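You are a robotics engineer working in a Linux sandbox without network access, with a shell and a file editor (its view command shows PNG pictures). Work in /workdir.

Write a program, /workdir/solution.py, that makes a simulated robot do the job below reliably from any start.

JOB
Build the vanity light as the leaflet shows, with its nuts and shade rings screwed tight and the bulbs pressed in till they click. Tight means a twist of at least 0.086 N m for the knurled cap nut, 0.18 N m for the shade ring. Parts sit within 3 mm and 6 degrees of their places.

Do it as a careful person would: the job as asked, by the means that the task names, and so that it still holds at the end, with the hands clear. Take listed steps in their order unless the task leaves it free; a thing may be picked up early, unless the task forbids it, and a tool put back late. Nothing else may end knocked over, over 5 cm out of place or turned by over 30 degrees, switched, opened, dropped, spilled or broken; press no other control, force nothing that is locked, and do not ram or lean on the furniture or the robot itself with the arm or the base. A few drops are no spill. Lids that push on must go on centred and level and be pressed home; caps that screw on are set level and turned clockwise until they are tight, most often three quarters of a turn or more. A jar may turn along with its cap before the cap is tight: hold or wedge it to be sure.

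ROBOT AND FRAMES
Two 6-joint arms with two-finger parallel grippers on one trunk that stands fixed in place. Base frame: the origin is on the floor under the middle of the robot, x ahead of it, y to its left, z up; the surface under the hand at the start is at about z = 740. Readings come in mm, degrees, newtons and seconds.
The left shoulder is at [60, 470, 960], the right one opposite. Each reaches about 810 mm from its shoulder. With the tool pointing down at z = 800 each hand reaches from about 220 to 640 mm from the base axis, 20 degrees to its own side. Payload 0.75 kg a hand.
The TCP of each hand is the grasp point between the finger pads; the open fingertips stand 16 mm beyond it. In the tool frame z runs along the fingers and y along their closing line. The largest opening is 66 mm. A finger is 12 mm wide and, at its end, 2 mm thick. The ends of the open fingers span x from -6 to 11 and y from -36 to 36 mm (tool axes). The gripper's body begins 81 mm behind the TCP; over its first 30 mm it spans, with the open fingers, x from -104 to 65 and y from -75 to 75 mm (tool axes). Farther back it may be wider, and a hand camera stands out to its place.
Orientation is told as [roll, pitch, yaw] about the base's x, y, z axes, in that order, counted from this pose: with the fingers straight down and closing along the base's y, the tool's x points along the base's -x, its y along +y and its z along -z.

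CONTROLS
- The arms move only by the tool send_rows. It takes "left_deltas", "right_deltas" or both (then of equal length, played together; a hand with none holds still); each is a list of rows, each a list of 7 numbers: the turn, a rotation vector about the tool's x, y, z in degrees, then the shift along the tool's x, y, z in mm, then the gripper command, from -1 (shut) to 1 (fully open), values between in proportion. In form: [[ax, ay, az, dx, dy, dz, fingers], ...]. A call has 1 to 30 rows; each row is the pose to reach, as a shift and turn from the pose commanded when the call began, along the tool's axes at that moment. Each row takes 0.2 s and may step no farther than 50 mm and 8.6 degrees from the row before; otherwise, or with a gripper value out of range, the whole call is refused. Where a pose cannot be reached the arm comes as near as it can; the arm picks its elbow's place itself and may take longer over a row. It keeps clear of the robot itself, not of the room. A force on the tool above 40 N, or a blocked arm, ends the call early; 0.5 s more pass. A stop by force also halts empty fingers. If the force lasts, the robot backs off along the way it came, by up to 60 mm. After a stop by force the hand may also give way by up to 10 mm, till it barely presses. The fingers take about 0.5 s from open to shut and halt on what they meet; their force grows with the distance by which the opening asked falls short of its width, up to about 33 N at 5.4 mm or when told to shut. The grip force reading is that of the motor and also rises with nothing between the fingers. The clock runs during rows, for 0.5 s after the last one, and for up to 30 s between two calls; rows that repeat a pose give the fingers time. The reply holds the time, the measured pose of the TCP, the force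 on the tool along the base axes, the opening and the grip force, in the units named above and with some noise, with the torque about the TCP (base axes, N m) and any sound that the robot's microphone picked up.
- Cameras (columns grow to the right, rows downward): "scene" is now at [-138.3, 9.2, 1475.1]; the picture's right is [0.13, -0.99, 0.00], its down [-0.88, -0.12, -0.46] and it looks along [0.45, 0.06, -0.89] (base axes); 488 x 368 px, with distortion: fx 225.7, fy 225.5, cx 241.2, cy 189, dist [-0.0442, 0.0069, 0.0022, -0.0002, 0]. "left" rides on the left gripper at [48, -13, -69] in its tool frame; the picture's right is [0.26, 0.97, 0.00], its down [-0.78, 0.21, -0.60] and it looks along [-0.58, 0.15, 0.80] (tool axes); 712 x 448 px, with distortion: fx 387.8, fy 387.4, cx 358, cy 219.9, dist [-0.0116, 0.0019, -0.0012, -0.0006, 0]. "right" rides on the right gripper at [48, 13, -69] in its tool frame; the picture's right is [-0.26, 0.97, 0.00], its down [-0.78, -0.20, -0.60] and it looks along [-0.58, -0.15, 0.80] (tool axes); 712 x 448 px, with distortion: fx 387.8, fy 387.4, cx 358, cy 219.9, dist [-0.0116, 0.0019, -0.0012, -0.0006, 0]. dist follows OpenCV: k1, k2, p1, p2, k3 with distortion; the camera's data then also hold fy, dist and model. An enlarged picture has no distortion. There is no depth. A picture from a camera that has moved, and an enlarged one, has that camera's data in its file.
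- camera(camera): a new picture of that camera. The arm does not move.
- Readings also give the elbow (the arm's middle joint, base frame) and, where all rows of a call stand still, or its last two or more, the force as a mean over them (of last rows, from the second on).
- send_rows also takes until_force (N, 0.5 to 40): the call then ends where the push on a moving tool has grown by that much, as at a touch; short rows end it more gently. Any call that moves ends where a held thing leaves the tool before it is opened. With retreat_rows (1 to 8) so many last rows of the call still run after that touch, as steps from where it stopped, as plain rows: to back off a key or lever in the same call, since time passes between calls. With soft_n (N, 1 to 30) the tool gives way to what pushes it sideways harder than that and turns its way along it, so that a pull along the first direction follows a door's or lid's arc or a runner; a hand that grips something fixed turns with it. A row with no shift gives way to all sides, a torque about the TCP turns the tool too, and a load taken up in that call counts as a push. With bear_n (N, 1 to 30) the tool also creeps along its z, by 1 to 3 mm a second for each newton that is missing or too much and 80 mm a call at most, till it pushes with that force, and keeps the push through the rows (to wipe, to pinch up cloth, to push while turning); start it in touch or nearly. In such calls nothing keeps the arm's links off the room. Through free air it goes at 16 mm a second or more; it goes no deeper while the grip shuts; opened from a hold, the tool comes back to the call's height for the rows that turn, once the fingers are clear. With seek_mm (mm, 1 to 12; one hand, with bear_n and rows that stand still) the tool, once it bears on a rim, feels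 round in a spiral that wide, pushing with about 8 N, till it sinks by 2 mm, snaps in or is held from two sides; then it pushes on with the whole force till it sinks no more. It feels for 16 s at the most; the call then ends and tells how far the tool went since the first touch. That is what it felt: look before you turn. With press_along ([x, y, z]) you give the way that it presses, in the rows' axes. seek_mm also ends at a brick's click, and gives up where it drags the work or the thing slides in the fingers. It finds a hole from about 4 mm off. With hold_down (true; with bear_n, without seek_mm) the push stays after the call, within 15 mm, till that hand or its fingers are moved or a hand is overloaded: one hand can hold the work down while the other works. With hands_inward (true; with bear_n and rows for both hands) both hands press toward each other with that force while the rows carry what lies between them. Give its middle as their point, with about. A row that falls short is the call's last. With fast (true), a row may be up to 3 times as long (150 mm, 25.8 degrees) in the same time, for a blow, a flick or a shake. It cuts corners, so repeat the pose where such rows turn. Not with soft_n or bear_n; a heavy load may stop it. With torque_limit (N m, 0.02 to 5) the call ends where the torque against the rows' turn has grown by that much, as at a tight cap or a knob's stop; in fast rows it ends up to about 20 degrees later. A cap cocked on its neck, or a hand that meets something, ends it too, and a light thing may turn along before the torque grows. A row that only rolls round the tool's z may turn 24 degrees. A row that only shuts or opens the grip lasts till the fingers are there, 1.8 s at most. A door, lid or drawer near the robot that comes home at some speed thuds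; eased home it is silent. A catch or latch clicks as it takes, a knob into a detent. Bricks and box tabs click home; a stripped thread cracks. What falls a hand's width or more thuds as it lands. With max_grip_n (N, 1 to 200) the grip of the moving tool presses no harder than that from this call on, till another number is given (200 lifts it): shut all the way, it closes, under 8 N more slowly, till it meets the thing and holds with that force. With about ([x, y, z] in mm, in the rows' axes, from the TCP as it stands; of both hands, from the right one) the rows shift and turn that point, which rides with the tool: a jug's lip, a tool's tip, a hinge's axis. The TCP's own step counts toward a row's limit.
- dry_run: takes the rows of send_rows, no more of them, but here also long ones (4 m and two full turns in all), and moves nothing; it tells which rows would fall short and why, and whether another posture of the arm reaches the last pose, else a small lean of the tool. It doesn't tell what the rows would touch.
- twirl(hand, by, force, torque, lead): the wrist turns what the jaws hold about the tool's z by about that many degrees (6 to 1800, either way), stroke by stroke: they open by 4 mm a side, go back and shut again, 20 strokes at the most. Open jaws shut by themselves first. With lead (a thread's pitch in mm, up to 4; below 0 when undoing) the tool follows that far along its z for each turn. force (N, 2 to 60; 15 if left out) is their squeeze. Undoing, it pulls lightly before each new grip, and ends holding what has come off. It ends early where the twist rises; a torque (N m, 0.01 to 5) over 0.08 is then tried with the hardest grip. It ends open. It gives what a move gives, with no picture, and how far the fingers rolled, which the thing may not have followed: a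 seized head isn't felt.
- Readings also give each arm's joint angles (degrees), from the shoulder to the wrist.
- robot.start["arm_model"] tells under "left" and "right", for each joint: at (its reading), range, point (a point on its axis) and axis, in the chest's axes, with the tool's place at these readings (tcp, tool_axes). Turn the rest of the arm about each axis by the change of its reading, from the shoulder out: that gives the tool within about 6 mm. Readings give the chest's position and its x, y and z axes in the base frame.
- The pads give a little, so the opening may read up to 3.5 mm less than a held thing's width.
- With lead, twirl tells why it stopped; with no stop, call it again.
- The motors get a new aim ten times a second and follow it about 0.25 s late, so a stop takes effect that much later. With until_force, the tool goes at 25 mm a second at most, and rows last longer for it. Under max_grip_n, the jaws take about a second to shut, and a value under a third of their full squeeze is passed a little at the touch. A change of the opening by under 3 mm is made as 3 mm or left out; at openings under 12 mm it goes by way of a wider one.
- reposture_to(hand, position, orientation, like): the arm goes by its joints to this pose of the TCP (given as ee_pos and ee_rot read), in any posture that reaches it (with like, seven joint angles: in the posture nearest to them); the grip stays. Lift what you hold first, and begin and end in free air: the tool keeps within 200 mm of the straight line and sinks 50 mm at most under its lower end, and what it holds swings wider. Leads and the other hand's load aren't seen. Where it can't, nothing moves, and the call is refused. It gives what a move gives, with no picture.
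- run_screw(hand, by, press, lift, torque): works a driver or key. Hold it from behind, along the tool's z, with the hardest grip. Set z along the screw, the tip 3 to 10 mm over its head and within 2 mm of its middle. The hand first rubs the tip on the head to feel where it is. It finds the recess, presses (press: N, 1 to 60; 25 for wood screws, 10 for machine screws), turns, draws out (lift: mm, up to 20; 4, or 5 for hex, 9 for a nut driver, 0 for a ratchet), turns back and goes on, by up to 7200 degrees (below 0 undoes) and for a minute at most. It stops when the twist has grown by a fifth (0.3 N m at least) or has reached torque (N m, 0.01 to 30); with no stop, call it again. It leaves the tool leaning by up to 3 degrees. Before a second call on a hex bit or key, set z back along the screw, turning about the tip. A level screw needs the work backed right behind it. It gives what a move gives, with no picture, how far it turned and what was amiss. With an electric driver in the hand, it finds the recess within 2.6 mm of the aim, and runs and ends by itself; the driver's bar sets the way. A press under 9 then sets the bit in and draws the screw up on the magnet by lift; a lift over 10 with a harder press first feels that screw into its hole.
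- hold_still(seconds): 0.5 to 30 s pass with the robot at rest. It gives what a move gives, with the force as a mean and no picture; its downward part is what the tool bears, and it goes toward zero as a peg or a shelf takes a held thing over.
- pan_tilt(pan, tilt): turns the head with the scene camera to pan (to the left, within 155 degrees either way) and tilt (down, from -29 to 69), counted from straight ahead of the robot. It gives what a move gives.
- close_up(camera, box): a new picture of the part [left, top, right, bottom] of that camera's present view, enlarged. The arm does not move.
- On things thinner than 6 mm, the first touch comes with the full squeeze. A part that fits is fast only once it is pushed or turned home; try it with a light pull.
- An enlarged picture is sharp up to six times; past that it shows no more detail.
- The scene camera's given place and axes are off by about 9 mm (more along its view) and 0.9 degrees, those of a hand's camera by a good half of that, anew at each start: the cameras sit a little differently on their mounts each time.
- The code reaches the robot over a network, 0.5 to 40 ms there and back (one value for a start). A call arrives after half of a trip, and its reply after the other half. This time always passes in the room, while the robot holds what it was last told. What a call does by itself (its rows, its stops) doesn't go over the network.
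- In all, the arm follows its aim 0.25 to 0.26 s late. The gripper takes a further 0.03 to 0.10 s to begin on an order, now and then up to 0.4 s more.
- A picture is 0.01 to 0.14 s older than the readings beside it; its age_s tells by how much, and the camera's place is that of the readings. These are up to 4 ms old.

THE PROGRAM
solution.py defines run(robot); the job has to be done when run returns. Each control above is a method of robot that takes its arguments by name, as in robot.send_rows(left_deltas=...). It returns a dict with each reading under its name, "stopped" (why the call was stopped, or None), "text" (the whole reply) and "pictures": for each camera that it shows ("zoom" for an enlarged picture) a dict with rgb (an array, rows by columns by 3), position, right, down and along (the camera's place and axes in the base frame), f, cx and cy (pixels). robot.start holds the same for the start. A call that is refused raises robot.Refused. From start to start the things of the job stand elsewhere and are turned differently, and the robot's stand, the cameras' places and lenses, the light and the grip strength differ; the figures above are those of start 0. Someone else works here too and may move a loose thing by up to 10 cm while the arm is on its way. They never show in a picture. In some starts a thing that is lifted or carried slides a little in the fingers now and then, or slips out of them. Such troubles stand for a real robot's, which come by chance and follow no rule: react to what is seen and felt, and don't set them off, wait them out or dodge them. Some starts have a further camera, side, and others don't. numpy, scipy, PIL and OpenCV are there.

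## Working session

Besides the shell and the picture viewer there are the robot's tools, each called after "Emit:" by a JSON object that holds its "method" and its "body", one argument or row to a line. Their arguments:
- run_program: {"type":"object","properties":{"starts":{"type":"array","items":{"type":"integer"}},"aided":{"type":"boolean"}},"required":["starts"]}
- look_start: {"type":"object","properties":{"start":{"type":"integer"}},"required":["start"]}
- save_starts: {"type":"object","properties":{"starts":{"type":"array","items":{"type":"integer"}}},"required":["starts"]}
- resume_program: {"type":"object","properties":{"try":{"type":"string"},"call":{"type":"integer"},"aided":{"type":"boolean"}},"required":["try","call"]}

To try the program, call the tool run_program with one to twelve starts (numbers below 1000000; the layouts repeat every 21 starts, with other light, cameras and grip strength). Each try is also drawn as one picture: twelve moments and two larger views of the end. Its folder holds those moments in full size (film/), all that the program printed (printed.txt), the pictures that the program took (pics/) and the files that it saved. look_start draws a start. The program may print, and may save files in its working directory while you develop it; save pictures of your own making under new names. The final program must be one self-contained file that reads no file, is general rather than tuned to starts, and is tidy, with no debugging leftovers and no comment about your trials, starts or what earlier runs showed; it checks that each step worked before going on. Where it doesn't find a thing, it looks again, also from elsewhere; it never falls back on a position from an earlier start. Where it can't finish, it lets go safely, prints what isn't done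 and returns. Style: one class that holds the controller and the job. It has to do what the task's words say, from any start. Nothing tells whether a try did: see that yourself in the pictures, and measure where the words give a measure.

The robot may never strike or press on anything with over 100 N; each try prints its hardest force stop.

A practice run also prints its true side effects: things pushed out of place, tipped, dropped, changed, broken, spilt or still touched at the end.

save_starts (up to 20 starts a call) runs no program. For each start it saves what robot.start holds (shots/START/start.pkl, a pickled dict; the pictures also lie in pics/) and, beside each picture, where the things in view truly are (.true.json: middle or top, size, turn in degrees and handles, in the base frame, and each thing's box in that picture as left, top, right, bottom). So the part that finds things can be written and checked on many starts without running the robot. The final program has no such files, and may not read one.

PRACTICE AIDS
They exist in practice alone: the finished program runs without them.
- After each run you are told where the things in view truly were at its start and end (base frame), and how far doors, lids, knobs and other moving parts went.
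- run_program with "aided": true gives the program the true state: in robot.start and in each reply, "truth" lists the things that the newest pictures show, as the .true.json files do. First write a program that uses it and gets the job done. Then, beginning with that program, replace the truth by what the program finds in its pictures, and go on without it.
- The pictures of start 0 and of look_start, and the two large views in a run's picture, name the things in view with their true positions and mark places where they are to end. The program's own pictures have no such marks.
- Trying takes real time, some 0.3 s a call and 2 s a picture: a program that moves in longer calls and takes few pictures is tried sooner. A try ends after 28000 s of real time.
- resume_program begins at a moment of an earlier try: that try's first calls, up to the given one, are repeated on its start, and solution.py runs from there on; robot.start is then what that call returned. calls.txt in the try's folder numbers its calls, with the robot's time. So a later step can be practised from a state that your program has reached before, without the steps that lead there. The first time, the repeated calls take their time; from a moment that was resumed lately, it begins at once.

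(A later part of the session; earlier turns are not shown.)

Emit:
{"method": "run_program", "body": {
  "starts": [1,9,4,6],
  "aided": true
}}

```text
start 1: the program ran to its end; ended at 440 s after 315 calls; force stops 0; side effects: none; picture: runs/016_start1/film.png
truly, at the start (base frame, mm): lamp cover bar middle [317.0, 131.0, 760.0], turned 97.0 degrees; socket cup middle [277.0, -142.0, 756.0], turned 46.0 degrees; shade gasket middle [573.0, 355.0, 759.0], turned 90.0 degrees; frosted dish shade middle [370.0, 475.0, 766.0], turned 90.0 degrees; socket cup middle [335.0, -279.0, 758.0], turned -61.0 degrees; shade gasket middle [573.0, 275.0, 759.0], turned 90.0 degrees; frosted dish shade middle [540.0, 475.0, 766.0], turned 90.0 degrees; socket cup middle [442.0, -138.0, 758.0], turned 3.0 degrees; shade gasket middle [573.0, 195.0, 759.0], turned 90.0 degrees; frosted dish shade middle [563.0, -179.0, 766.0], turned 90.0 degrees; knurled cap nut middle [438.0, -202.0, 759.0], turned -164.0 degrees; knurled cap nut middle [376.0, -393.0, 750.0], turned 64.0 degrees; shade ring middle [588.0, 87.0, 759.0], turned -100.0 degrees; push-in bulb middle [449.0, 687.0, 759.0], turned -31.0 degrees; shade ring middle [573.0, 25.0, 759.0], turned 90.0 degrees; push-in bulb middle [565.0, 744.0, 759.0], turned 90.0 degrees
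truly, at the end (base frame, mm): lamp cover bar middle [440.0, 150.0, 776.0], turned 90.0 degrees; socket cup middle [442.0, 8.0, 796.0], turned -85.0 degrees; shade gasket middle [572.0, 348.0, 761.0], turned 83.0 degrees; frosted dish shade middle [370.0, 475.0, 766.0], turned 90.0 degrees; socket cup middle [441.0, 288.0, 796.0], turned 110.0 degrees; shade gasket middle [574.0, 274.0, 759.0], turned 99.0 degrees; frosted dish shade middle [540.0, 475.0, 766.0], turned 90.0 degrees; socket cup middle [442.0, 148.0, 796.0], turned 46.0 degrees; shade gasket middle [573.0, 195.0, 759.0], turned 88.0 degrees; frosted dish shade middle [563.0, -179.0, 766.0], turned 90.0 degrees; knurled cap nut middle [440.0, 218.0, 796.0], turned -136.0 degrees; knurled cap nut middle [441.0, 78.0, 796.0], turned -69.0 degrees; shade ring middle [588.0, 87.0, 759.0], turned -100.0 degrees; push-in bulb middle [449.0, 687.0, 759.0], turned -31.0 degrees; shade ring middle [573.0, 25.0, 759.0], turned 90.0 degrees; push-in bulb middle [565.0, 744.0, 759.0], turned 90.0 degrees
d)
                       ~~~~~~~~~~~~~~~^^^^^^
  File "solution.py", line 1643, in advance
    self.pick(self.loose(kind))
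    ~~~~~~~~~^^^^^^^^^^^^^^^^^^
  File "solution.py", line 1401, in pick
    raise Hitch(f"the fingers missed the {part.kind}")
<run_path>.Hitch: the fingers missed the gasket

start 9: the program ran to its end; ended at 405 s after 296 calls; force stops 0; side effects: none; picture: runs/016_start9/film.png
truly, at the start (base frame, mm): lamp cover bar middle [377.0, 200.0, 760.0], turned -90.0 degrees; socket cup middle [363.0, -67.0, 758.0], turned 157.0 degrees; shade gasket middle [623.0, 405.0, 759.0], turned 90.0 degrees; frosted dish shade middle [420.0, 525.0, 766.0], turned 90.0 degrees; socket cup middle [327.0, -166.0, 756.0], turned -136.0 degrees; shade gasket middle [623.0, 325.0, 759.0], turned 90.0 degrees; frosted dish shade middle [590.0, 525.0, 766.0], turned 90.0 degrees; socket cup middle [457.0, -166.0, 758.0], turned -103.0 degrees; shade gasket middle [623.0, 245.0, 759.0], turned 90.0 degrees; frosted dish shade middle [670.0, -115.0, 766.0], turned 166.0 degrees; knurled cap nut middle [542.0, -162.0, 759.0], turned -10.0 degrees; knurled cap nut middle [440.0, -71.0, 759.0], turned -129.0 degrees; shade ring middle [549.0, -86.0, 759.0], turned -148.0 degrees; push-in bulb middle [661.0, 695.0, 763.0], turned 36.0 degrees; shade ring middle [604.0, 150.0, 759.0], turned 3.0 degrees; push-in bulb middle [330.0, 682.0, 765.0], turned 153.0 degrees
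truly, at the end (base frame, mm): lamp cover bar middle [484.0, 205.0, 776.0], turned -91.0 degrees; socket cup middle [481.0, 64.0, 796.0], turned 177.0 degrees; shade gasket middle [624.0, 404.0, 759.0], turned 81.0 degrees; frosted dish shade middle [420.0, 525.0, 766.0], turned 90.0 degrees; socket cup middle [487.0, 344.0, 796.0], turned 168.0 degrees; shade gasket middle [624.0, 326.0, 759.0], turned 89.0 degrees; frosted dish shade middle [590.0, 525.0, 766.0], turned 90.0 degrees; socket cup middle [484.0, 204.0, 796.0], turned -64.0 degrees; shade gasket middle [623.0, 244.0, 759.0], turned 88.0 degrees; frosted dish shade middle [670.0, -115.0, 766.0], turned 166.0 degrees; knurled cap nut middle [486.0, 273.0, 796.0], turned 22.0 degrees; knurled cap nut middle [483.0, 133.0, 796.0], turned -172.0 degrees; shade ring middle [549.0, -86.0, 759.0], turned -148.0 degrees; push-in bulb middle [661.0, 695.0, 763.0], turned 86.0 degrees; shade ring middle [604.0, 150.0, 759.0], turned 3.0 degrees; push-in bulb middle [447.0, 751.0, 759.0], turned -61.0 degrees

  File "solution.py", line 1688, in sight_load
    r=super().sight_load(view); self.true(view.arm.held.part.kind,view.tool@view.arm.held.T); return r
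  File "solution.py", line 998, in sight_load
    raise Hitch("the gasket is not in the fingers")
<run_path>.Hitch: the gasket is not in the fingers

start 4: the program ran to its end; ended at 221 s after 180 calls; force stops 0; side effects: none; picture: runs/016_start4/film.png
truly, at the start (base frame, mm): lamp cover bar middle [327.0, 150.0, 760.0], turned -90.0 degrees; socket cup middle [366.0, -294.0, 758.0], turned -3.0 degrees; shade gasket middle [573.0, 355.0, 759.0], turned 90.0 degrees; frosted dish shade middle [356.0, 506.0, 766.0], turned 120.0 degrees; socket cup middle [294.0, -162.0, 758.0], turned 128.0 degrees; shade gasket middle [573.0, 275.0, 759.0], turned 90.0 degrees; frosted dish shade middle [540.0, 475.0, 766.0], turned 90.0 degrees; socket cup middle [420.0, -140.0, 758.0], turned 90.0 degrees; shade gasket middle [573.0, 195.0, 759.0], turned 90.0 degrees; frosted dish shade middle [602.0, -231.0, 766.0], turned -146.0 degrees; knurled cap nut middle [479.0, -206.0, 759.0], turned 109.0 degrees; knurled cap nut middle [637.0, -57.0, 749.0], turned -93.0 degrees; shade ring middle [536.0, 102.0, 759.0], turned -172.0 degrees; push-in bulb middle [416.0, 660.0, 759.0], turned 141.0 degrees; shade ring middle [570.0, 16.0, 759.0], turned 49.0 degrees; push-in bulb middle [549.0, 719.0, 759.0], turned 152.0 degrees
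truly, at the end (base frame, mm): lamp cover bar middle [443.0, 150.0, 776.0], turned -90.0 degrees; socket cup middle [443.0, 150.0, 796.0], turned 47.0 degrees; shade gasket middle [572.0, 355.0, 759.0], turned 80.0 degrees; frosted dish shade middle [356.0, 506.0, 766.0], turned 120.0 degrees; socket cup middle [443.0, 10.0, 796.0], turned -102.0 degrees; shade gasket middle [572.0, 274.0, 759.0], turned 98.0 degrees; frosted dish shade middle [540.0, 475.0, 766.0], turned 90.0 degrees; socket cup middle [443.0, 289.0, 796.0], turned 149.0 degrees; shade gasket middle [573.0, 196.0, 759.0], turned 90.0 degrees; frosted dish shade middle [602.0, -231.0, 766.0], turned -146.0 degrees; knurled cap nut middle [479.0, -206.0, 759.0], turned 109.0 degrees; knurled cap nut middle [637.0, -57.0, 749.0], turned -93.0 degrees; shade ring middle [536.0, 102.0, 759.0], turned -172.0 degrees; push-in bulb middle [416.0, 660.0, 759.0], turned 141.0 degrees; shade ring middle [570.0, 16.0, 759.0], turned 49.0 degrees; push-in bulb middle [549.0, 719.0, 759.0], turned 152.0 degrees
d)
                       ~~~~~~~~~~~~~~~^^^^^^
  File "solution.py", line 1643, in advance
    self.pick(self.loose(kind))
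    ~~~~~~~~~^^^^^^^^^^^^^^^^^^
  File "solution.py", line 1401, in pick
    raise Hitch(f"the fingers missed the {part.kind}")
<run_path>.Hitch: the fingers missed the gasket

start 6: the program ran to its end; ended at 190 s after 163 calls; force stops 0; side effects: none; picture: runs/016_start6/film.png
truly, at the start (base frame, mm): lamp cover bar middle [377.0, 200.0, 760.0], turned -90.0 degrees; socket cup middle [321.0, -96.0, 755.0], turned 14.0 degrees; shade gasket middle [623.0, 405.0, 759.0], turned 90.0 degrees; frosted dish shade middle [362.0, 670.0, 766.0], turned -92.0 degrees; socket cup middle [366.0, -192.0, 758.0], turned 62.0 degrees; shade gasket middle [623.0, 325.0, 759.0], turned 90.0 degrees; frosted dish shade middle [646.0, 535.0, 766.0], turned -116.0 degrees; socket cup middle [470.0, -90.0, 758.0], turned 90.0 degrees; shade gasket middle [623.0, 245.0, 759.0], turned 90.0 degrees; frosted dish shade middle [619.0, -150.0, 766.0], turned -155.0 degrees; knurled cap nut middle [494.0, -150.0, 759.0], turned -32.0 degrees; knurled cap nut middle [552.0, -268.0, 759.0], turned 173.0 degrees; shade ring middle [606.0, 150.0, 759.0], turned 79.0 degrees; push-in bulb middle [652.0, 668.0, 767.0], turned 106.0 degrees; shade ring middle [673.0, 71.0, 759.0], turned 57.0 degrees; push-in bulb middle [517.0, 725.0, 759.0], turned 25.0 degrees
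truly, at the end (base frame, mm): lamp cover bar middle [493.0, 201.0, 776.0], turned -90.0 degrees; socket cup middle [494.0, 59.0, 796.0], turned 64.0 degrees; shade gasket middle [622.0, 400.0, 762.0], turned 79.0 degrees; frosted dish shade middle [362.0, 671.0, 766.0], turned -92.0 degrees; socket cup middle [494.0, 200.0, 796.0], turned 163.0 degrees; shade gasket middle [624.0, 326.0, 759.0], turned 92.0 degrees; frosted dish shade middle [646.0, 535.0, 766.0], turned -116.0 degrees; socket cup middle [494.0, 340.0, 796.0], turned 140.0 degrees; shade gasket middle [623.0, 245.0, 759.0], turned 90.0 degrees; frosted dish shade middle [619.0, -150.0, 766.0], turned -155.0 degrees; knurled cap nut middle [494.0, -150.0, 759.0], turned -32.0 degrees; knurled cap nut middle [552.0, -268.0, 759.0], turned 173.0 degrees; shade ring middle [606.0, 150.0, 759.0], turned 79.0 degrees; push-in bulb middle [443.0, 536.0, 768.0], turned 157.0 degrees; shade ring middle [673.0, 71.0, 759.0], turned 57.0 degrees; push-in bulb middle [517.0, 725.0, 759.0], turned 25.0 degrees

  File "solution.py", line 1688, in sight_load
    r=super().sight_load(view); self.true(view.arm.held.part.kind,view.tool@view.arm.held.T); return r
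  File "solution.py", line 998, in sight_load
    raise Hitch("the gasket is not in the fingers")
<run_path>.Hitch: the gasket is not in the fingers
```

```bash
cd /workdir && cat nt.sh && ./nt.sh 016_start1 | cut -c1-190 | grep -v -E 'calib|settle|KEPT' | head -170
```

```text
#!/bin/bash
# nt.sh run [from] [to]: compact notes
awk -v a=${2:-29} -v b=${3:-99999} '/^\[/{n=substr($1,2)+0} n>=a&&n<=b&&/^\[/' /workdir/runs/$1/notes.txt | grep -v 'KEPT\|  stock' | sed 's/  */ /g; s/\[ /[/g; s/ \]/]/g' | cut -c1-${W:-170}
[31 39.2] part 0.86 0.86 n438 [0.17 2.32 -1.87] axis [-0. -0. 1.] z 749.5
[31 39.2] TRUE [317.0, 131.0, 760.0] tilt 0 ft [749.0, 771.0] est-true [6.8 -4. 0.5]
[33 42.2] gap 55.4
[34 43.5] DELIVER bar cost 0.3 0.0 lean 0 d 507 q456 [1. 62. 52.]
[36 45.4] load 0.87 n526 [1.28 0. -1.22 0.25 -0.2 -0.12] at [2.55 -0.01 21.95] gap 55.4
[36 45.4] TRUE [489.0, 155.0, 874.0] tilt 0 ft [862.0, 886.0] est-true [8.7 -6.5 0.4]
[41 50.6] lower to 53.5: 51.0 [-1.54 0.42] [-7.4, 6.9, -0.2]
[42 51.6] lower to 43.5: 49.2 [0.16 -0.18] [-0.1, -0.2, 17.9]
[43 59.6] STOPPED send_rows stopped in row 3 (left hand): it sank and bears again, or is held from two sides; the commanded pose is now the measured one
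[43 59.6] > send_rows the left tool went since the first touch: [-2.4, 3.1, -33.2]
[43 59.6] sought 16.0 [-2.67 2.23]
[46 61.9] seat 0.60 0.70 n322 [-2.7 -0.36 17.53] tilt 4.7 want 16.0
[46 61.9] TRUE [442.0, 151.0, 776.0] tilt 0 ft [765.0, 787.0] est-true [10.7 -6.9 0.]
[46 61.9] PICK nut right cost 6.3 grip 7 [383.25 -399.55 740.2] lean 35 d 459 q456 [1. 78. -5.] to -70.0
[51 67.1] fixture hidden
[51 67.1] part 0.81 0.81 n59 [-7.02 -2.71 0.89] axis [0. -0. 1.] z 741.1
[51 67.1] TRUE [376.0, -393.0, 750.0] tilt 0 ft [740.0, 759.0] est-true [0.2 -9.3 1.1]
[53 69.7] gap 16.4
[54 71.0] DELIVER nut cost 4.7 -70.0 lean 35 d 550 q456 [23. 34. 147.]
[56 73.9] load 0.85 n71 [-0.03 0.1 -0.57 -0.07 -0.69 -0.05] at [0.91 0.11 18.29] gap 16.4
[56 73.9] TRUE [474.0, 52.0, 834.0] tilt 1 ft [824.0, 844.0] est-true [7.4 -7.7 1.3]
[58 76.2] lower to 42.0: 46.0 [-0.94 -69.13] [-1.1, -3.4, 6.6]
[61 78.5] seat 0.88 0.88 n62 [0.15 -0.47 43.52] tilt 0.4 want 43.0
[61 78.5] TRUE [443.0, 80.0, 801.0] tilt 0 ft [792.0, 811.0] est-true [7.7 -7.3 1.]
[64 84.0] POST nut -70.0 left lean 0 d 558 q456 [2. 75. -165.]
[66 86.6] shut 16.8 [0.71 -69.7 50.25] [0.0, -0.2, 6.6] 15.5
[67 89.7] stroke total 304 twist 0.041 16.6 [0.52 -67.67 47.18] [-0.1, -0.6, 7.2]
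[69 94.8] shut 16.6 [0.33 -67.72 44.78] [-0.4, 0.8, 3.4] 14.6
[70 97.9] stroke total 608 twist 0.039 16.2 [-0.34 -67.74 44.05] [-1.6, 0.1, 4.4]
[72 102.8] shut 16.8 [-0.15 -66.94 43.51] [0.2, -0.7, 5.5] 14.7
[73 105.9] stroke total 912 twist 0.020 16.2 [-0.01 -67.64 42.96] [0.6, -2.0, 2.6]
[75 111.0] shut 16.8 [-0.24 -67.27 42.53] [0.2, -0.8, 1.8] 14.7
[76 114.5] stroke total 1215 twist 0.010 16.0 [0.17 -67.33 41.55] [0.1, 0.0, 0.7]
[78 119.6] shut 16.8 [-0.17 -66.31 40.89] [-5.8, 5.8, -0.4] 14.7
[79 122.7] stroke total 1519 twist 0.010 16.0 [-0.68 -67.33 40.34] [-1.6, 1.0, 0.6]
[83 128.9] POST nut -70.0 left lean 0 d 557 q456 [2. 74. -165.]
[85 131.7] shut 17.0 [0.82 -69.49 47.6] [-2.9, 4.4, 5.3] 15.2
[86 134.9] stroke total 1824 twist 0.050 17.0 [0.44 -67.73 42.43] [2.5, -0.7, 7.1]
[88 139.9] shut 17.2 [-0.67 -68.88 40.7] [6.5, -4.7, 7.7] 14.6
[89 143.9] stroke total 2128 twist 0.060 16.4 [0. -67.5 39.61] [2.4, -0.9, 3.7]
[93 150.1] POST nut -70.0 left lean 0 d 556 q456 [2. 74. -165.]
[95 152.9] shut 16.8 [0.71 -70.02 45.39] [-1.5, 4.7, 5.1] 14.7
[96 155.6] STOPPED send_rows stopped in row 7 (left hand): the torque grew by the amount asked; the commanded pose is now the measured one
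[96 155.6] stroke total 2249 twist 0.064 6.7 [-12.18 -69.32 41.6] [-10.4, 8.1, 2.2]
[97 156.6] tighten 0.028
[98 157.3] tighten 0.053
[99 158.0] tighten 0.127
[100 158.9] tighten 0.118
[101 159.6] tighten 0.041
[102 160.4] tighten 0.207
[103 161.1] tighten 0.187
[106 163.8] seat 0.72 0.73 n54 [-1.03 0.47 41.58] tilt 0.9 want 38.0
[106 163.8] TRUE [443.0, 80.0, 796.0] tilt 0 ft [787.0, 806.0] est-true [6.8 -7.2 1.]
[106 163.8] PICK nut right cost 8.7 grip 2 [442.31 -209.14 749.26] lean 10 d 430 q456 [2. 36. 4.] to [324.81 2.27]
[111 169.6] fixture hidden
[111 169.6] part 0.85 0.85 n58 [-3.93 0.04 -0.65] axis [-0.01 0.01 1.] z 748.6
[111 169.6] TRUE [438.0, -202.0, 759.0] tilt 0 ft [749.0, 768.0] est-true [0.3 -7. -0.4]
[113 171.9] gap 16.8
[114 173.2] DELIVER nut cost 8.5 [324.81 2.27] lean 10 d 509 q456 [4. 47. -0.]
[116 175.3] fixture hidden
[116 175.3] load 0.83 n56 [-0.28 0.17 -0.08 -0.47 -0.39 0.11] at [6.27 0.17 21.32] gap 16.8
[116 175.3] TRUE [320.0, 6.0, 781.0] tilt 1 ft [771.0, 791.0] est-true [3.3 -6.7 0.8]
[117 176.6] put down [0.69 1.04 1.08 0.5 -0.15 0.32]
[119 178.9] PICK nut left cost 0.3 grip 0 [325.5 3.31 749.] lean 0 d 540 q456 [1. 66. 0.] to 70.0
[122 184.1] fixture hidden
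[122 184.1] part 0.70 0.70 n62 [2.44 0.15 2.42] axis [-0. -0. 1.] z 751.4
[122 184.1] TRUE [322.0, 10.0, 759.0] tilt 0 ft [749.0, 768.0] est-true [5.9 -6.5 2.4]
[124 186.4] gap 16.8
[125 187.8] DELIVER nut cost 0.0 70.0 lean 0 d 472 q456 [2. 60. -3.]
[127 189.9] load 0.76 n51 [2.12 0.07 1.31 -0.03 -0.4 0.01] at [3.7 0.05 21.07] gap 16.8
[127 189.9] TRUE [443.0, 220.0, 836.0] tilt 0 ft [826.0, 846.0] est-true [7.4 -6.5 1.3]
[129 192.0] lower to 42.0: 47.7 [2.03 68.84] [1.8, 0.4, 9.6]
[130 193.1] HITCH the nut did not go onto its post
[130 193.1] DELIVER nut cost 0.0 70.0 lean 0 d 476 q456 [2. 61. -2.]
[132 194.2] load 0.83 n50 [2.68 0. -0.99 -0.28 13.1 0.04] at [6.38 0.05 20.08] gap 16.8
[132 194.2] TRUE [444.0, 218.0, 837.0] tilt 13 ft [825.0, 849.0] est-true [8. -6.7 2.]
[132 194.2] DELIVER nut cost 0.3 70.0 lean 13 d 429 q456 [2. 41. -3.]
[134 195.5] load 0.83 n50 [0.01 -0.02 -0.18 -0.18 -0.39 0.04] at [6.38 0.03 19.89] gap 16.8
[134 195.5] TRUE [445.0, 218.0, 837.0] tilt 1 ft [827.0, 847.0] est-true [7.8 -6. 1.9]
[136 197.7] lower to 42.0: 48.3 [2.8 68.22] [0.7, -2.0, 10.3]
[137 207.0] STOPPED send_rows stopped in row 3 (left hand): it sank and bears again, or is held from two sides; the commanded pose is now the measured one
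[137 207.0] > send_rows the left tool went since the first touch: [-2.4, 1.7, -4.9]
[137 207.0] sought 43.0 [0.25 0.02]
[140 209.4] seat 0.75 0.75 n54 [-0.44 0.13 44.3] tilt 0.7 want 43.0
[140 209.4] TRUE [443.0, 220.0, 801.0] tilt 0 ft [792.0, 811.0] est-true [8.5 -6.7 1.]
[143 212.8] POST nut 70.0 left lean 0 d 471 q456 [2. 60. -165.]
[145 215.4] shut 17.2 [0.64 70.12 50.47] [2.1, 1.5, 8.4] 14.7
[146 218.5] stroke total 304 twist 0.020 17.2 [0.59 72.3 47.18] [1.0, 0.4, 2.6]
[148 223.4] shut 16.6 [-2.22 70.24 44.41] [3.5, 0.2, 4.2] 14.8
[149 226.9] stroke total 608 twist -0.001 16.2 [-2.09 72.21 43.49] [-0.3, 1.1, 4.9]
[151 232.0] shut 16.8 [-2.58 71.93 42.85] [-2.4, 3.9, 0.7] 14.8
[152 235.1] stroke total 913 twist 0.030 16.0 [-1.86 72.23 42.3] [1.5, 0.3, 0.2]
[154 240.0] shut 16.8 [-2.48 71.84 41.75] [-2.3, 3.8, 0.4] 14.6
[155 243.7] stroke total 1217 twist 0.071 16.0 [-1.95 72.54 41.3] [4.1, -1.8, 0.6]
[157 248.8] shut 16.8 [-2.48 71.43 41.15] [1.7, 0.0, 0.9] 15.0
[158 253.1] stroke total 1521 twist 0.030 16.2 [-2.2 72.45 40.87] [2.3, -0.4, -0.2]
[162 259.4] POST nut 70.0 left lean 0 d 468 q456 [2. 59. -165.]
[164 262.0] shut 17.0 [0.42 70.66 46.17] [-4.3, 4.6, 3.9] 14.4
[165 265.1] stroke total 1826 twist 0.071 17.0 [0.05 72.32 43.88] [1.1, 1.6, 5.0]
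[167 270.2] shut 17.2 [-2.06 70.59 42.01] [-0.1, 1.8, 4.2] 14.8
[168 273.8] stroke total 2130 twist 0.069 17.2 [-1.78 72.28 41.31] [-2.4, 1.9, 4.4]
[170 278.9] shut 16.6 [-2.79 71.74 40.57] [-0.8, 2.9, 3.1] 15.4
[171 280.0] STOPPED send_rows stopped in row 4 (left hand): the torque grew by the amount asked; the commanded pose is now the measured one
[171 280.0] stroke total 2164 twist -0.099 16.6 [0.48 73.63 40.49] [0.9, -0.8, 0.4]
[172 281.4] tighten 0.169
[173 282.2] tighten 0.251
[174 282.9] tighten 0.341
[177 286.7] prove twist 0.120 tips [-3.04 72.95 40.42]
[178 287.6] prove twist 0.219 tips [-2.85 72.91 40.43]
[179 288.6] prove twist 0.190 tips [-2.98 73.29 40.43]
[180 289.5] prove twist 0.230 tips [-2.56 74.02 40.33]
[181 290.4] prove twist 0.059 tips [-2.61 75.83 40.16]
[182 291.4] prove twist 0.113 tips [-2.15 77.06 40.17]
[183 292.3] prove twist -0.019 tips [-1.49 78.63 40.36]
[184 293.2] prove twist 0.187 tips [-0.68 80.01 39.95]
[185 294.8] STOPPED send_rows stopped in row 2 (left hand): the held thing left the tool; the commanded pose is now the measured one
[185 294.8] prove twist 0.007 tips [1.96 85.19 39.7]
[186 295.8] prove twist 0.067 tips [2.08 85.53 39.61]
[189 298.1] seat 0.83 0.86 n57 [0.03 1.08 41.51] tilt 0.7 want 38.0
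[189 298.1] TRUE [440.0, 218.0, 796.0] tilt 0 ft [787.0, 806.0] est-true [8.7 -5.9 1.]
[189 298.1] PICK cup right cost 1.8 grip 4 [285.59 -148.92 746.03] lean 1 d 393 q456 [4. 42. -125.] to -140.0
[194 304.4] fixture hidden
[194 304.4] part 0.78 0.78 n231 [-2.27 1.81 1.23] axis [-0.32 -0.01 0.95] z 747.3
[194 304.4] TRUE [277.0, -142.0, 756.0] tilt 19 ft [735.0, 776.0] est-true [3.6 -5.2 -0.4]
[196 307.2] gap 52.9
[197 308.5] DELIVER cup cost 1.2 -140.0 lean 20 d 543 q456 [3. 47. -1.]
[199 311.1] load 0.75 n307 [-0.78 -0.02 -0.29 -0.06 -0.19 -0.] at [5.8 0.01 24.54] gap 52.9
[199 311.1] TRUE [445.0, 8.0, 866.0] tilt 1 ft [857.0, 875.0] est-true [4.7 -7.1 -0.1]
[201 313.4] lower to 74.0: 73.1 [-0.65 -139.75] [2.3, 2.8, 2.2]
[202 314.3] lower to 64.0: 64.2 [-0.36 -139.26] [-0.3, 0.0, 2.8]
[203 315.4] lower to 37.0: 38.5 [-0.42 -139.31] [1.0, 1.5, 5.6]
[206 317.7] seat 0.76 0.77 n159 [-0.09 0.04 38.38] tilt 1.1 want 38.0
[206 317.7] TRUE [442.0, 8.0, 796.0] tilt 0 ft [787.0, 805.0] est-true [4.6 -6.7 -0.2]
[206 317.7] PICK cup right cost 8.7 grip 2 [444.14 -144.65 749.22] lean 10 d 468 q456 [4. 41. -1.] to [336.37 2.23]
[208 319.6] fixture hidden
[208 319.6] part 0.86 0.86 n223 [0.99 -1.02 -0.14] axis [-0.01 -0.01 1.] z 749.1
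[208 319.6] TRUE [442.0, -138.0, 758.0] tilt 0 ft [749.0, 767.0] est-true [3. -7.8 -0.2]
[210 322.6] gap 52.1
[211 324.0] DELIVER cup cost 8.5 [336.37 2.23] lean 10 d 513 q456 [4. 48. -2.]
[213 325.8] load 0.74 n307 [-2.64 -0.42 -0.08 0.94 0.26 -0.19] at [3.63 -0.47 25.27] gap 51.9
[213 325.8] TRUE [333.0, 7.0, 780.0] tilt 1 ft [770.0, 790.0] est-true [5. -5.6 1.1]
[214 327.1] put down [0.55 -0.85 1.98 -0.19 -0.09 -0.12]
[216 329.4] PICK cup left cost 0.3 grip 2 [336.91 1.38 749.] lean 10 d 509 q456 [1. 51. 2.] to 0.0
[219 334.8] part 0.85 0.85 n230 [0.11 -2.97 -0.07] axis [-0.01 0.01 1.] z 748.9
[219 334.8] TRUE [332.0, 6.0, 758.0] tilt 0 ft [749.0, 767.0] est-true [5. -7.5 -0.3]
[221 337.6] gap 52.1
[222 338.9] DELIVER cup cost 0.2 0.0 lean 10 d 476 q456 [2. 50. 1.]
[224 341.1] load 0.70 n314 [0.81 -0.09 -0.63 0.53 -0.03 -0.1] at [7.08 -0.12 23.5] gap 52.1
[224 341.1] TRUE [441.0, 149.0, 867.0] tilt 1 ft [857.0, 876.0] est-true [6.5 -7.8 0.4]
[226 343.1] lower to 74.0: 73.7 [-0.37 -0.23] [1.3, -1.4, 3.6]
[227 344.1] lower to 64.0: 63.1 [-0.63 0.76] [1.2, -0.5, 2.4]
[228 345.2] lower to 37.0: 38.3 [0.52 0.41] [0.7, 0.9, 8.5]
[231 347.5] seat 0.67 0.74 n136 [0.81 -0.13 38.95] tilt 0.7 want 38.0
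[231 347.5] TRUE [442.0, 148.0, 796.0] tilt 0 ft [787.0, 805.0] est-true [5.3 -7.3 -0.2]
[231 347.5] PICK cup right cost 9.2 grip 1 [330.68 -286.22 749.59] lean 10 d 366 q456 [3. 48. -6.] to [336.48 1.85]
[234 351.3] fixture hidden
[234 351.3] part 0.80 0.80 n211 [5.89 2.46 -0.47] axis [-0.01 -0. 1.] z 749.1
[234 351.3] TRUE [335.0, -279.0, 758.0] tilt 0 ft [749.0, 767.0] est-true [1.5 -4.8 -0.1]
[236 354.1] gap 52.7
[237 355.4] DELIVER cup cost 9.1 [336.48 1.85] lean 10 d 529 q456 [-7. 58. -113.]
[239 358.1] fixture hidden
[239 358.1] load 0.80 n318 [-0.11 -0.08 -0.43 0.23 -0.75 0.03] at [1.86 -0.11 24.15] gap 52.7
[239 358.1] TRUE [330.0, 3.0, 779.0] tilt 1 ft [770.0, 789.0] est-true [6.5 -4.9 2.1]
[240 359.4] put down [0.25 -0.5 2.42 0.09 0.01 -0.]
[242 361.4] PICK cup left cost 0.4 grip 2 [336.73 1.35 749.] lean 10 d 509 q456 [1. 51. 2.] to 140.0
[245 366.8] part 0.84 0.84 n229 [-0.03 -3.92 0.49] axis [-0.01 0.01 1.] z 749.5
[245 366.8] TRUE [332.0, 5.0, 758.0] tilt 0 ft [749.0, 767.0] est-true [4.6 -7.5 0.2]
[247 369.1] gap 52.7
[248 370.5] DELIVER cup cost 0.2 140.0 lean 10 d 400 q456 [-0. 40. 6.]
[250 373.0] load 0.76 n317 [0.59 0.09 -0.27 -0.08 -0.01 -0.01] at [6.5 0.08 24.12] gap 52.7
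```

```bash
cd /workdir && ./nt.sh 016_start1 255 | grep -v -E 'settle|KEPT' | cut -c1-150; echo; ./nt.sh 016_start9 | grep -E 'POST|shut|stroke|tighten|prove|HITCH|STOPPED|seat|lower to 42' | cut -c1-130 | head -70
```

```text
[257 379.4] calib 0.76 n215 chi 4 [0.33 -0.1 0.63 0.08 -0.04 0.43] fixture [0.31 -0.02 0.13]
[257 379.4] seat 0.61 0.69 n133 [0.87 -0.24 39.2] tilt 0.7 want 38.0
[257 379.4] TRUE [441.0, 288.0, 796.0] tilt 0 ft [787.0, 805.0] est-true [6.4 -7.2 -0.2]
[257 379.4] PICK gasket left cost 0.3 grip 2 [582.53 266.55 756.18] lean 10 d 529 q456 [2. 55. -0.] to 0.0
[259 381.2] fixture hidden
[259 381.2] part 0.79 0.79 n191 [-2.83 0.05 3.43] axis [-0. 0.01 1.] z 759.6
[259 381.2] TRUE [573.0, 275.0, 759.0] tilt 0 ft [757.0, 761.0] est-true [6.7 -8.4 2.6]
[261 383.5] pinch -0.045003929991935365 48.5 18.3
[265 388.0] pinch -0.951488267440709 44.5 0.1
[268 391.4] pinch -2.619814177764738 48.5 17.9
[272 395.8] pinch -0.4853558420212494 48.5 18.9
[276 400.3] pinch -1.9075808636949887 48.5 18.1
[277 401.2] gap 62.6
[278 402.5] HITCH the fingers missed the gasket
[278 402.5] PICK gasket left cost 0.3 grip 2 [582.26 347.03 757.14] lean 10 d 506 q456 [2. 51. -3.] to 0.0
[280 403.8] fixture hidden
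[280 403.8] part 0.78 0.78 n190 [-2.43 0.46 2.86] axis [0. 0. 1.] z 760.0
[280 403.8] TRUE [573.0, 355.0, 759.0] tilt 0 ft [757.0, 761.0] est-true [6.8 -7.5 3.]
[282 406.3] pinch 0.15023274599946035 43.0 1.4
[285 409.3] pinch -1.3631402766396832 49.6 27.8
[289 413.8] pinch 1.2543152891624914 44.7 0.2
[291 415.7] pinch 0.7870837782016906 44.7 0.1
[294 418.7] pinch -1.2492898495222562 44.7 0.0
[295 419.4] gap 62.8
[296 420.8] HITCH the fingers missed the gasket
[296 420.8] PICK gasket left cost 1.2 grip 4 [583.4 186.94 755.85] lean 19 d 531 q456 [-0. 45. 4.] to 0.0
[298 422.2] fixture hidden
[298 422.2] part 0.78 0.78 n195 [-4.88 -1.42 3.64] axis [-0. 0. 1.] z 759.5
[298 422.2] TRUE [573.0, 195.0, 759.0] tilt 0 ft [757.0, 761.0] est-true [5.5 -9.5 2.5]
[300 424.4] pinch -0.345205860515307 48.3 18.1
[304 428.4] pinch 0.4864007185748278 44.1 0.1
[306 430.2] pinch -1.2961340382298658 48.3 18.3
[310 434.5] pinch 0.38069624406261937 44.1 0.0
[313 437.7] pinch -1.450461739405796 48.3 18.3
[314 438.6] gap 63.4
[315 440.0] HITCH the fingers missed the gasket
[315 440.0] Traceback (most recent call last):
[315 440.0] real seconds 843

[54 69.4] seat 0.62 0.72 n363 [-0.92 1.04 16.1] tilt 0.2 want 16.0
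[67 83.3] lower to 42.0: 46.7 [1.54 -70.69] [-7.4, 4.1, 5.5]
[70 86.0] seat 0.70 0.70 n54 [-0.01 0.65 43.29] tilt 0.8 want 43.0
[72 89.2] POST nut -70.0 left lean 0 d 556 q456 [1. 73. -165.]
[75 92.5] shut 16.2 [-0.95 -69.02 47.34] [-1.8, 0.0, 3.4] 14.5
[76 96.8] stroke total 305 twist 0.043 16.2 [-3.02 -72.1 44.97] [7.5, -8.3, 9.2]
[78 102.5] shut 16.8 [-2.04 -67.29 44.15] [4.4, -5.3, 5.3] 14.5
[79 105.6] stroke total 609 twist -0.022 16.2 [-4.09 -71.75 43.45] [-4.8, 1.7, 3.3]
[81 111.3] shut 16.8 [-3.18 -67.43 41.93] [-3.2, 1.6, -0.2] 14.4
[82 114.4] stroke total 914 twist 0.029 16.2 [-5.05 -71.52 41.45] [-5.8, 2.1, 0.6]
[84 119.9] shut 16.8 [-4.19 -68.23 39.73] [0.9, -1.1, 2.5] 15.5
[85 123.0] stroke total 1218 twist 0.048 16.2 [-7.94 -70.65 39.22] [-8.4, 4.3, 1.1]
[89 130.5] POST nut -70.0 left lean 0 d 551 q456 [1. 72. -165.]
[94 135.7] shut 16.3 [-1.26 -70.01 44.35] [6.2, -5.3, 6.1] 13.4
[95 138.8] stroke total 1522 twist 0.017 16.2 [-5.09 -72.23 40.45] [-7.5, 4.4, 3.7]
[99 145.3] POST nut -70.0 left lean 0 d 549 q456 [1. 71. -165.]
[101 147.9] shut 17.0 [-1.54 -69.67 44.5] [6.4, -6.2, 8.2] 15.6
[102 151.0] stroke total 1827 twist 0.028 16.8 [-2.52 -72.26 42.4] [-4.7, 5.1, 1.3]
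[104 156.3] shut 17.2 [-3.17 -70.74 40.69] [3.3, -2.7, 4.1] 13.6
[105 159.9] stroke total 2131 twist 0.081 17.0 [-3.75 -72. 39.87] [0.2, -0.5, 3.5]
[109 166.3] POST nut -70.0 left lean 0 d 547 q456 [1. 71. -165.]
[113 170.6] shut 16.7 [-1.09 -69.45 42.1] [-4.0, 1.2, 4.3] 15.3
[114 171.6] STOPPED send_rows stopped in row 3 (left hand): the torque grew by the amount asked; the commanded pose is now the mea
[114 171.6] stroke total 2149 twist -0.191 16.7 [-1.55 -69.35 40.8] [2.7, -2.7, 0.8]
[115 172.6] tighten 0.149
[116 173.3] tighten 0.291
[117 174.0] tighten 0.351
[120 176.7] seat 0.82 0.83 n60 [0.54 -1.14 42.08] tilt 1.2 want 38.0
[146 207.0] lower to 42.0: 42.2 [0.5 70.39] [0.8, -0.2, 10.5]
[149 210.3] seat 0.77 0.77 n58 [-0.46 0.14 43.81] tilt 0.4 want 43.0
[151 213.1] POST nut 70.0 left lean 0 d 478 q456 [1. 59. -165.]
[156 218.1] shut 16.2 [-0.53 70.02 47.07] [-0.5, -1.3, 1.7] 13.7
[157 221.2] stroke total 304 twist 0.045 16.2 [-0.15 67.89 45.21] [2.3, -0.9, 4.2]
[159 226.6] shut 16.8 [-1.34 70.12 44.77] [-4.6, 1.0, 1.5] 15.3
[160 230.6] stroke total 609 twist 0.074 16.8 [-1.06 67.49 44.] [3.0, -2.2, 3.2]
[162 236.0] shut 17.2 [-1.32 69.53 43.87] [-2.0, -0.3, 0.0] 14.6
[163 239.6] stroke total 913 twist 0.060 17.2 [-0.99 67.89 43.5] [-2.5, -0.5, -0.3]
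[165 244.6] shut 16.5 [-0.96 70.18 43.5] [-1.1, -1.4, 2.4] 15.0
[166 247.7] stroke total 1217 twist 0.041 16.2 [-0.89 67.9 43.] [0.8, -1.3, -0.4]
[168 252.8] shut 16.7 [-2.03 70.74 42.46] [2.3, -3.0, 2.0] 15.2
[169 255.9] stroke total 1521 twist 0.058 16.2 [-1.53 67.9 42.19] [1.5, -1.8, 3.3]
[171 260.7] shut 16.8 [-1.97 71.16 42.26] [-3.4, -0.3, 0.9] 15.2
[172 263.9] stroke total 1825 twist 0.071 16.2 [-1.55 68.22 41.88] [-3.2, 0.2, -0.5]
[174 268.7] shut 17.0 [-1.6 70.55 41.47] [3.1, -3.2, 3.5] 15.1
[175 271.8] stroke total 2128 twist 0.036 16.8 [-1.97 68.4 41.38] [-7.2, 1.7, -1.0]
[177 277.1] shut 17.2 [-2.73 70.01 41.27] [0.3, -0.2, -0.2] 15.1
[178 279.1] STOPPED send_rows stopped in row 6 (left hand): the torque grew by the amount asked; the commanded pose is now the mea
[178 279.1] stroke total 2236 twist -0.000 16.7 [0.25 72.36 41.07] [-0.1, 0.0, 0.4]
[179 280.1] tighten 0.251
[180 280.8] tighten 0.310
[183 283.8] prove twist 0.240 tips [0.69 69.52 40.79]
[184 284.7] prove twist 0.151 tips [0.77 69.05 40.7]
[185 285.6] prove twist 0.101 tips [0.41 68.66 40.71]
[186 286.5] prove twist 0.029 tips [-0.05 68.54 40.78]
[187 287.5] prove twist 0.210 tips [-0.35 68.37 40.9]
[188 288.4] prove twist 0.322 tips [-0.46 67.8 40.9]
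[189 289.3] prove twist 0.240 tips [-0.71 67.02 40.61]
[190 290.2] prove twist 0.170 tips [-1.09 66.54 40.62]
[191 291.1] prove twist 0.057 tips [-1.62 66.57 40.79]
[192 292.1] prove twist 0.018 tips [-2.15 66.43 40.69]
[195 294.7] seat 0.83 0.89 n62 [-0.19 0.96 41.61] tilt 0.9 want 38.0
[213 312.8] seat 0.71 0.72 n153 [-0.29 -0.15 38.06] tilt 0.8 want 38.0
[228 329.8] seat 0.67 0.71 n146 [-1.19 -0.32 38.18] tilt 0.6 want 38.0
[256 363.5] seat 0.63 0.68 n144 [0.41 0.12 37.9] tilt 0.7 want 38.0
[277 386.4] HITCH the fingers missed the gasket
[284 393.8] STOPPED send_rows stopped in row 3 (left hand): the held thing left the tool; the commanded pose is now the measured o
[284 393.8] HITCH the gasket slipped out of the fingers
[296 405.4] HITCH the gasket is not in the fingers
```

```bash
cd /workdir && for r in 016_start9 016_start4 016_start6; do echo == $r; ./nt.sh $r | awk '/PICK gasket/{f=1} f' | grep -v -E 'settle|KEPT|calib|hidden' | cut -c1-140; done; grep -n "gasket" runs/013*/notes.txt | head -20
```

```text
== 016_start9
[256 363.5] PICK gasket left cost 0.5 grip 2 [624.97 405.02 756.96] lean 10 d 537 q456 [-0. 55. 3.] to 140.0
[258 365.6] part 0.74 0.74 n195 [-0.22 0.56 1.65] axis [0. -0. 1.] z 758.6
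[258 365.6] TRUE [623.0, 405.0, 759.0] tilt 0 ft [757.0, 761.0] est-true [1.7 0.6 1.6]
[261 369.1] pinch -1.053549814494545 48.6 18.1
[265 373.0] pinch 1.4068344749516655 44.7 0.1
[268 376.2] pinch 0.8888378462511355 44.7 0.1
[271 379.8] pinch 0.403664452080875 48.6 18.2
[275 383.7] pinch 2.911390569958826 44.5 0.0
[276 385.0] gap 62.6
[277 386.4] HITCH the fingers missed the gasket
[277 386.4] PICK gasket left cost 1.3 grip 4 [626.08 324.53 757.15] lean 20 d 517 q456 [3. 40. -7.] to -140.0
[279 387.6] part 0.80 0.80 n195 [-1.14 0.81 0.75] axis [-0. 0. 1.] z 757.9
[279 387.6] TRUE [623.0, 325.0, 759.0] tilt 0 ft [757.0, 761.0] est-true [1.9 0.3 0.9]
[283 392.3] pinch 0.39980180980069235 47.4 14.3
[283 392.3] gap 47.4
[284 393.8] STOPPED send_rows stopped in row 3 (left hand): the held thing left the tool; the commanded pose is now the measured one
[284 393.8] HITCH the gasket slipped out of the fingers
[284 393.8] PICK gasket left cost 1.6 grip 4 [625.31 245.49 756.74] lean 19 d 542 q456 [1. 46. -3.] to -140.0
[287 395.6] part 0.80 0.80 n193 [-0.15 0.29 1.13] axis [-0. 0. 1.] z 757.9
[287 395.6] TRUE [623.0, 245.0, 759.0] tilt 0 ft [757.0, 761.0] est-true [2.2 0.8 0.9]
[289 397.6] pinch 1.9609857696078734 44.9 0.1
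[292 400.9] pinch 1.2360324806372773 46.2 4.6
[292 400.9] gap 46.2
[294 403.5] DELIVER gasket cost 0.7 0.0 lean 20 d 439 q456 [2. 34. -4.]
[296 405.4] load 0.22 n249 [-4.81 -0.32 -3.83 -0.59 7.69 0.25] at [3.41 -0.31 15.08] gap 47.9
[296 405.4] HITCH the gasket is not in the fingers
[296 405.4] Traceback (most recent call last):
[296 405.4] real seconds 792
== 016_start4
[126 160.4] PICK gasket left cost 0.2 grip 0 [577.5 355.24 756.32] lean 0 d 536 q456 [-2. 65. -2.] to 0.0
[128 162.5] part 0.81 0.81 n153 [-1.87 0.21 2.81] axis [0.01 0. 1.] z 759.1
[128 162.5] TRUE [573.0, 355.0, 759.0] tilt 0 ft [757.0, 761.0] est-true [2.6 0.5 2.1]
[130 165.4] pinch -0.2853082357535186 48.7 19.0
[134 170.2] pinch -0.6434708689914714 44.7 0.2
[137 173.5] pinch -1.1568346663309512 48.7 20.4
[141 178.5] pinch 0.6057270411322406 48.3 19.0
[145 182.7] pinch 0.26992409396700623 44.2 0.1
[146 184.1] gap 63.3
[147 185.4] HITCH the fingers missed the gasket
[147 185.4] PICK gasket left cost 0.4 grip 2 [574.52 274.94 757.4] lean 10 d 519 q456 [-2. 52. -0.] to 140.0
[149 186.6] part 0.75 0.75 n160 [0.32 0.65 1.44] axis [-0.01 -0. 1.] z 758.8
[149 186.6] TRUE [573.0, 275.0, 759.0] tilt 0 ft [757.0, 761.0] est-true [1.8 0.6 1.8]
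[151 189.6] pinch -0.053511325737986226 48.9 19.3
[155 194.2] pinch -1.2412270473323588 45.6 3.1
[155 194.2] gap 45.6
[157 197.1] DELIVER gasket cost 0.2 140.0 lean 10 d 398 q456 [-1. 41. -5.]
[159 199.0] load 0.20 n260 [-0.76 1.54 -2.86 2.17 7.82 -0.52] at [4.99 1.55 15.88] gap 47.7
[159 199.0] HITCH the gasket is not in the fingers
[159 199.0] PICK gasket left cost 1.3 grip 4 [578.56 196.49 756.27] lean 19 d 522 q456 [-4. 42. 5.] to 0.0
[161 200.4] part 0.78 0.78 n162 [-3.63 -1. 1.67] axis [-0.01 0.01 1.] z 757.9
[161 200.4] TRUE [573.0, 195.0, 759.0] tilt 0 ft [757.0, 761.0] est-true [1.9 0.5 0.9]
[163 202.6] pinch -0.4630249460589084 48.3 18.9
[167 207.0] pinch -1.6179084866869289 48.3 19.3
[171 211.4] pinch -0.8907638015268731 48.2 18.7
[175 215.4] pinch -1.677499040640896 44.2 0.1
[178 218.7] pinch -1.258849809280946 48.3 19.3
[179 220.1] gap 63.3
[180 221.4] HITCH the fingers missed the gasket
[180 221.4] Traceback (most recent call last):
[180 221.4] real seconds 481
== 016_start6
[130 157.8] PICK gasket left cost 0.5 grip 2 [622.13 395.83 757.] lean 10 d 537 q456 [-4. 53. 1.] to 140.0
[132 159.4] part 0.76 0.76 n189 [-1.71 1.34 1.15] axis [0. 0. 1.] z 758.1
[132 159.4] TRUE [623.0, 405.0, 759.0] tilt 0 ft [757.0, 761.0] est-true [-2.6 -7.8 1.1]
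[134 161.6] pinch -1.2564922923428412 49.7 29.0
[138 165.9] STOPPED send_rows stopped in row 1 (left hand): the held thing left the tool; the commanded pose is now the measured one
[138 165.9] HITCH a move was stopped: stopped in row 1 (left hand): the held thing left the tool; the commanded pose is now the measured one
[138 165.9] PICK gasket left cost 1.3 grip 4 [620.28 316.18 757.05] lean 20 d 515 q456 [-1. 38. -9.] to -140.0
[141 167.8] part 0.80 0.80 n176 [-3.02 -0.28 0.32] axis [-0. 0. 1.] z 757.4
[141 167.8] TRUE [623.0, 325.0, 759.0] tilt 0 ft [757.0, 761.0] est-true [-5.7 -9.1 0.4]
[143 170.5] STOPPED send_rows stopped in row 1 (left hand): the held thing left the tool; the commanded pose is now the measured one
[143 170.5] HITCH a move was stopped: stopped in row 1 (left hand): the held thing left the tool; the commanded pose is now the measured one
[143 170.5] PICK gasket left cost 1.5 grip 4 [619.09 236.38 757.07] lean 20 d 539 q456 [-2. 42. -5.] to -140.0
[146 172.3] part 0.77 0.77 n157 [-3.55 -0.42 -0.99] axis [-0.01 0. 1.] z 756.1
[146 172.3] TRUE [623.0, 245.0, 759.0] tilt 0 ft [757.0, 761.0] est-true [-7.5 -9. -0.9]
[148 174.5] pinch -0.5902433414163397 49.5 25.7
[152 178.9] pinch 0.572314149644285 48.4 19.5
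[156 182.6] pinch -0.3583578860218495 44.5 0.0
[159 185.5] pinch 1.098071844143874 45.7 4.2
[159 185.5] gap 45.7
[161 188.1] DELIVER gasket cost 0.7 -140.0 lean 20 d 532 q456 [-1. 47. -8.]
[163 190.1] load 0.25 n244 [-6.9 -4.48 -1.45 4.22 4.95 -1.68] at [3.16 -4.5 18.82] gap 47.5
[163 190.1] HITCH the gasket is not in the fingers
[163 190.1] Traceback (most recent call last):
[163 190.1] real seconds 436
runs/013_start26/notes.txt:1:[10 7.3] [('lamp cover bar', (327.0, 50.0, 760.0)), ('socket cup', (344.0, -206.0, 758.0)), ('shade gasket', (573.0, 255.0, 759.0)), ('frosted dish shade', (370.0, 375.0, 766.0)), ('socket cup', (356.0, -387.0, 758.0)), ('shade gasket', (573.0, 175.0, 759.0)), ('frosted dish shade', (559.0, 383.0, 766.0)), ('socket cup', (424.0, -265.0, 758.0)), ('shade gasket', (573.0, 95.0, 759.0)), ('frosted dish shade', (562.0, -307.0, 766.0)), ('knurled cap nut', (420.0, -320.0, 759.0)), ('knurled cap nut', (276.0, -386.0, 750.0)), ('shade ring', (548.0, -157.0, 759.0)), ('push-in bulb', (342.0, 574.0, 759.0)), ('shade ring', (611.0, -47.0, 759.0)), ('push-in bulb', (511.0, 544.0, 763.0))]
runs/013_start47/notes.txt:1:[10 7.9] [('lamp cover bar', (327.0, 50.0, 760.0)), ('socket cup', (344.0, -206.0, 758.0)), ('shade gasket', (573.0, 255.0, 759.0)), ('frosted dish shade', (370.0, 375.0, 766.0)), ('socket cup', (356.0, -387.0, 758.0)), ('shade gasket', (573.0, 175.0, 759.0)), ('frosted dish shade', (559.0, 383.0, 766.0)), ('socket cup', (424.0, -265.0, 758.0)), ('shade gasket', (573.0, 95.0, 759.0)), ('frosted dish shade', (562.0, -307.0, 766.0)), ('knurled cap nut', (420.0, -320.0, 759.0)), ('knurled cap nut', (276.0, -386.0, 750.0)), ('shade ring', (548.0, -157.0, 759.0)), ('push-in bulb', (342.0, 574.0, 759.0)), ('shade ring', (611.0, -47.0, 759.0)), ('push-in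 bulb', (512.0, 544.0, 763.0))]
runs/013_start47/notes.txt:5:[13 13.0]    truth shade gasket [130. 205.  10.] in tool [-0.55  1.62 75.21] 90.0 0
runs/013_start47/notes.txt:6:[13 13.0] fit gasket 0.78 176 [-0.1   7.54  0.3  -0.02 -0.38 -0.  ] in tool [ 2.12  8.67 76.91]
runs/013_start47/notes.txt:12:[21 21.3]    truth shade gasket [128. 205.  38.] in tool [-0.12 -8.09 14.17] 100.0 3
runs/013_start47/notes.txt:13:[21 21.3] fit gasket 0.14 187 [ 0.9   1.23 -0.15  0.31 -3.61 -0.03] in tool [-0.06  0.84 11.01]
runs/013_start47/notes.txt:22:    self.upright(L,'gasket','gasket',573,255,-1.5,64); T=self.onto(L,0,SOCKET_TOP+3); self.down(L,T,[8,25]); self.look(L); self.leave(L,60,'gasket',0,35)
runs/013_start5/notes.txt:1:[10 7.5] [('lamp cover bar', (327.0, 50.0, 760.0)), ('socket cup', (344.0, -206.0, 758.0)), ('shade gasket', (573.0, 255.0, 759.0)), ('frosted dish shade', (370.0, 375.0, 766.0)), ('socket cup', (356.0, -387.0, 758.0)), ('shade gasket', (573.0, 175.0, 759.0)), ('frosted dish shade', (559.0, 383.0, 766.0)), ('socket cup', (424.0, -265.0, 758.0)), ('shade gasket', (573.0, 95.0, 759.0)), ('frosted dish shade', (562.0, -307.0, 766.0)), ('knurled cap nut', (420.0, -320.0, 759.0)), ('knurled cap nut', (276.0, -386.0, 750.0)), ('shade ring', (548.0, -157.0, 759.0)), ('push-in bulb', (342.0, 574.0, 759.0)), ('shade ring', (611.0, -47.0, 759.0)), ('shade ring', (621.0, -163.0, 759.0)), ('push-in bulb', (512.0, 544.0, 763.0))]
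```

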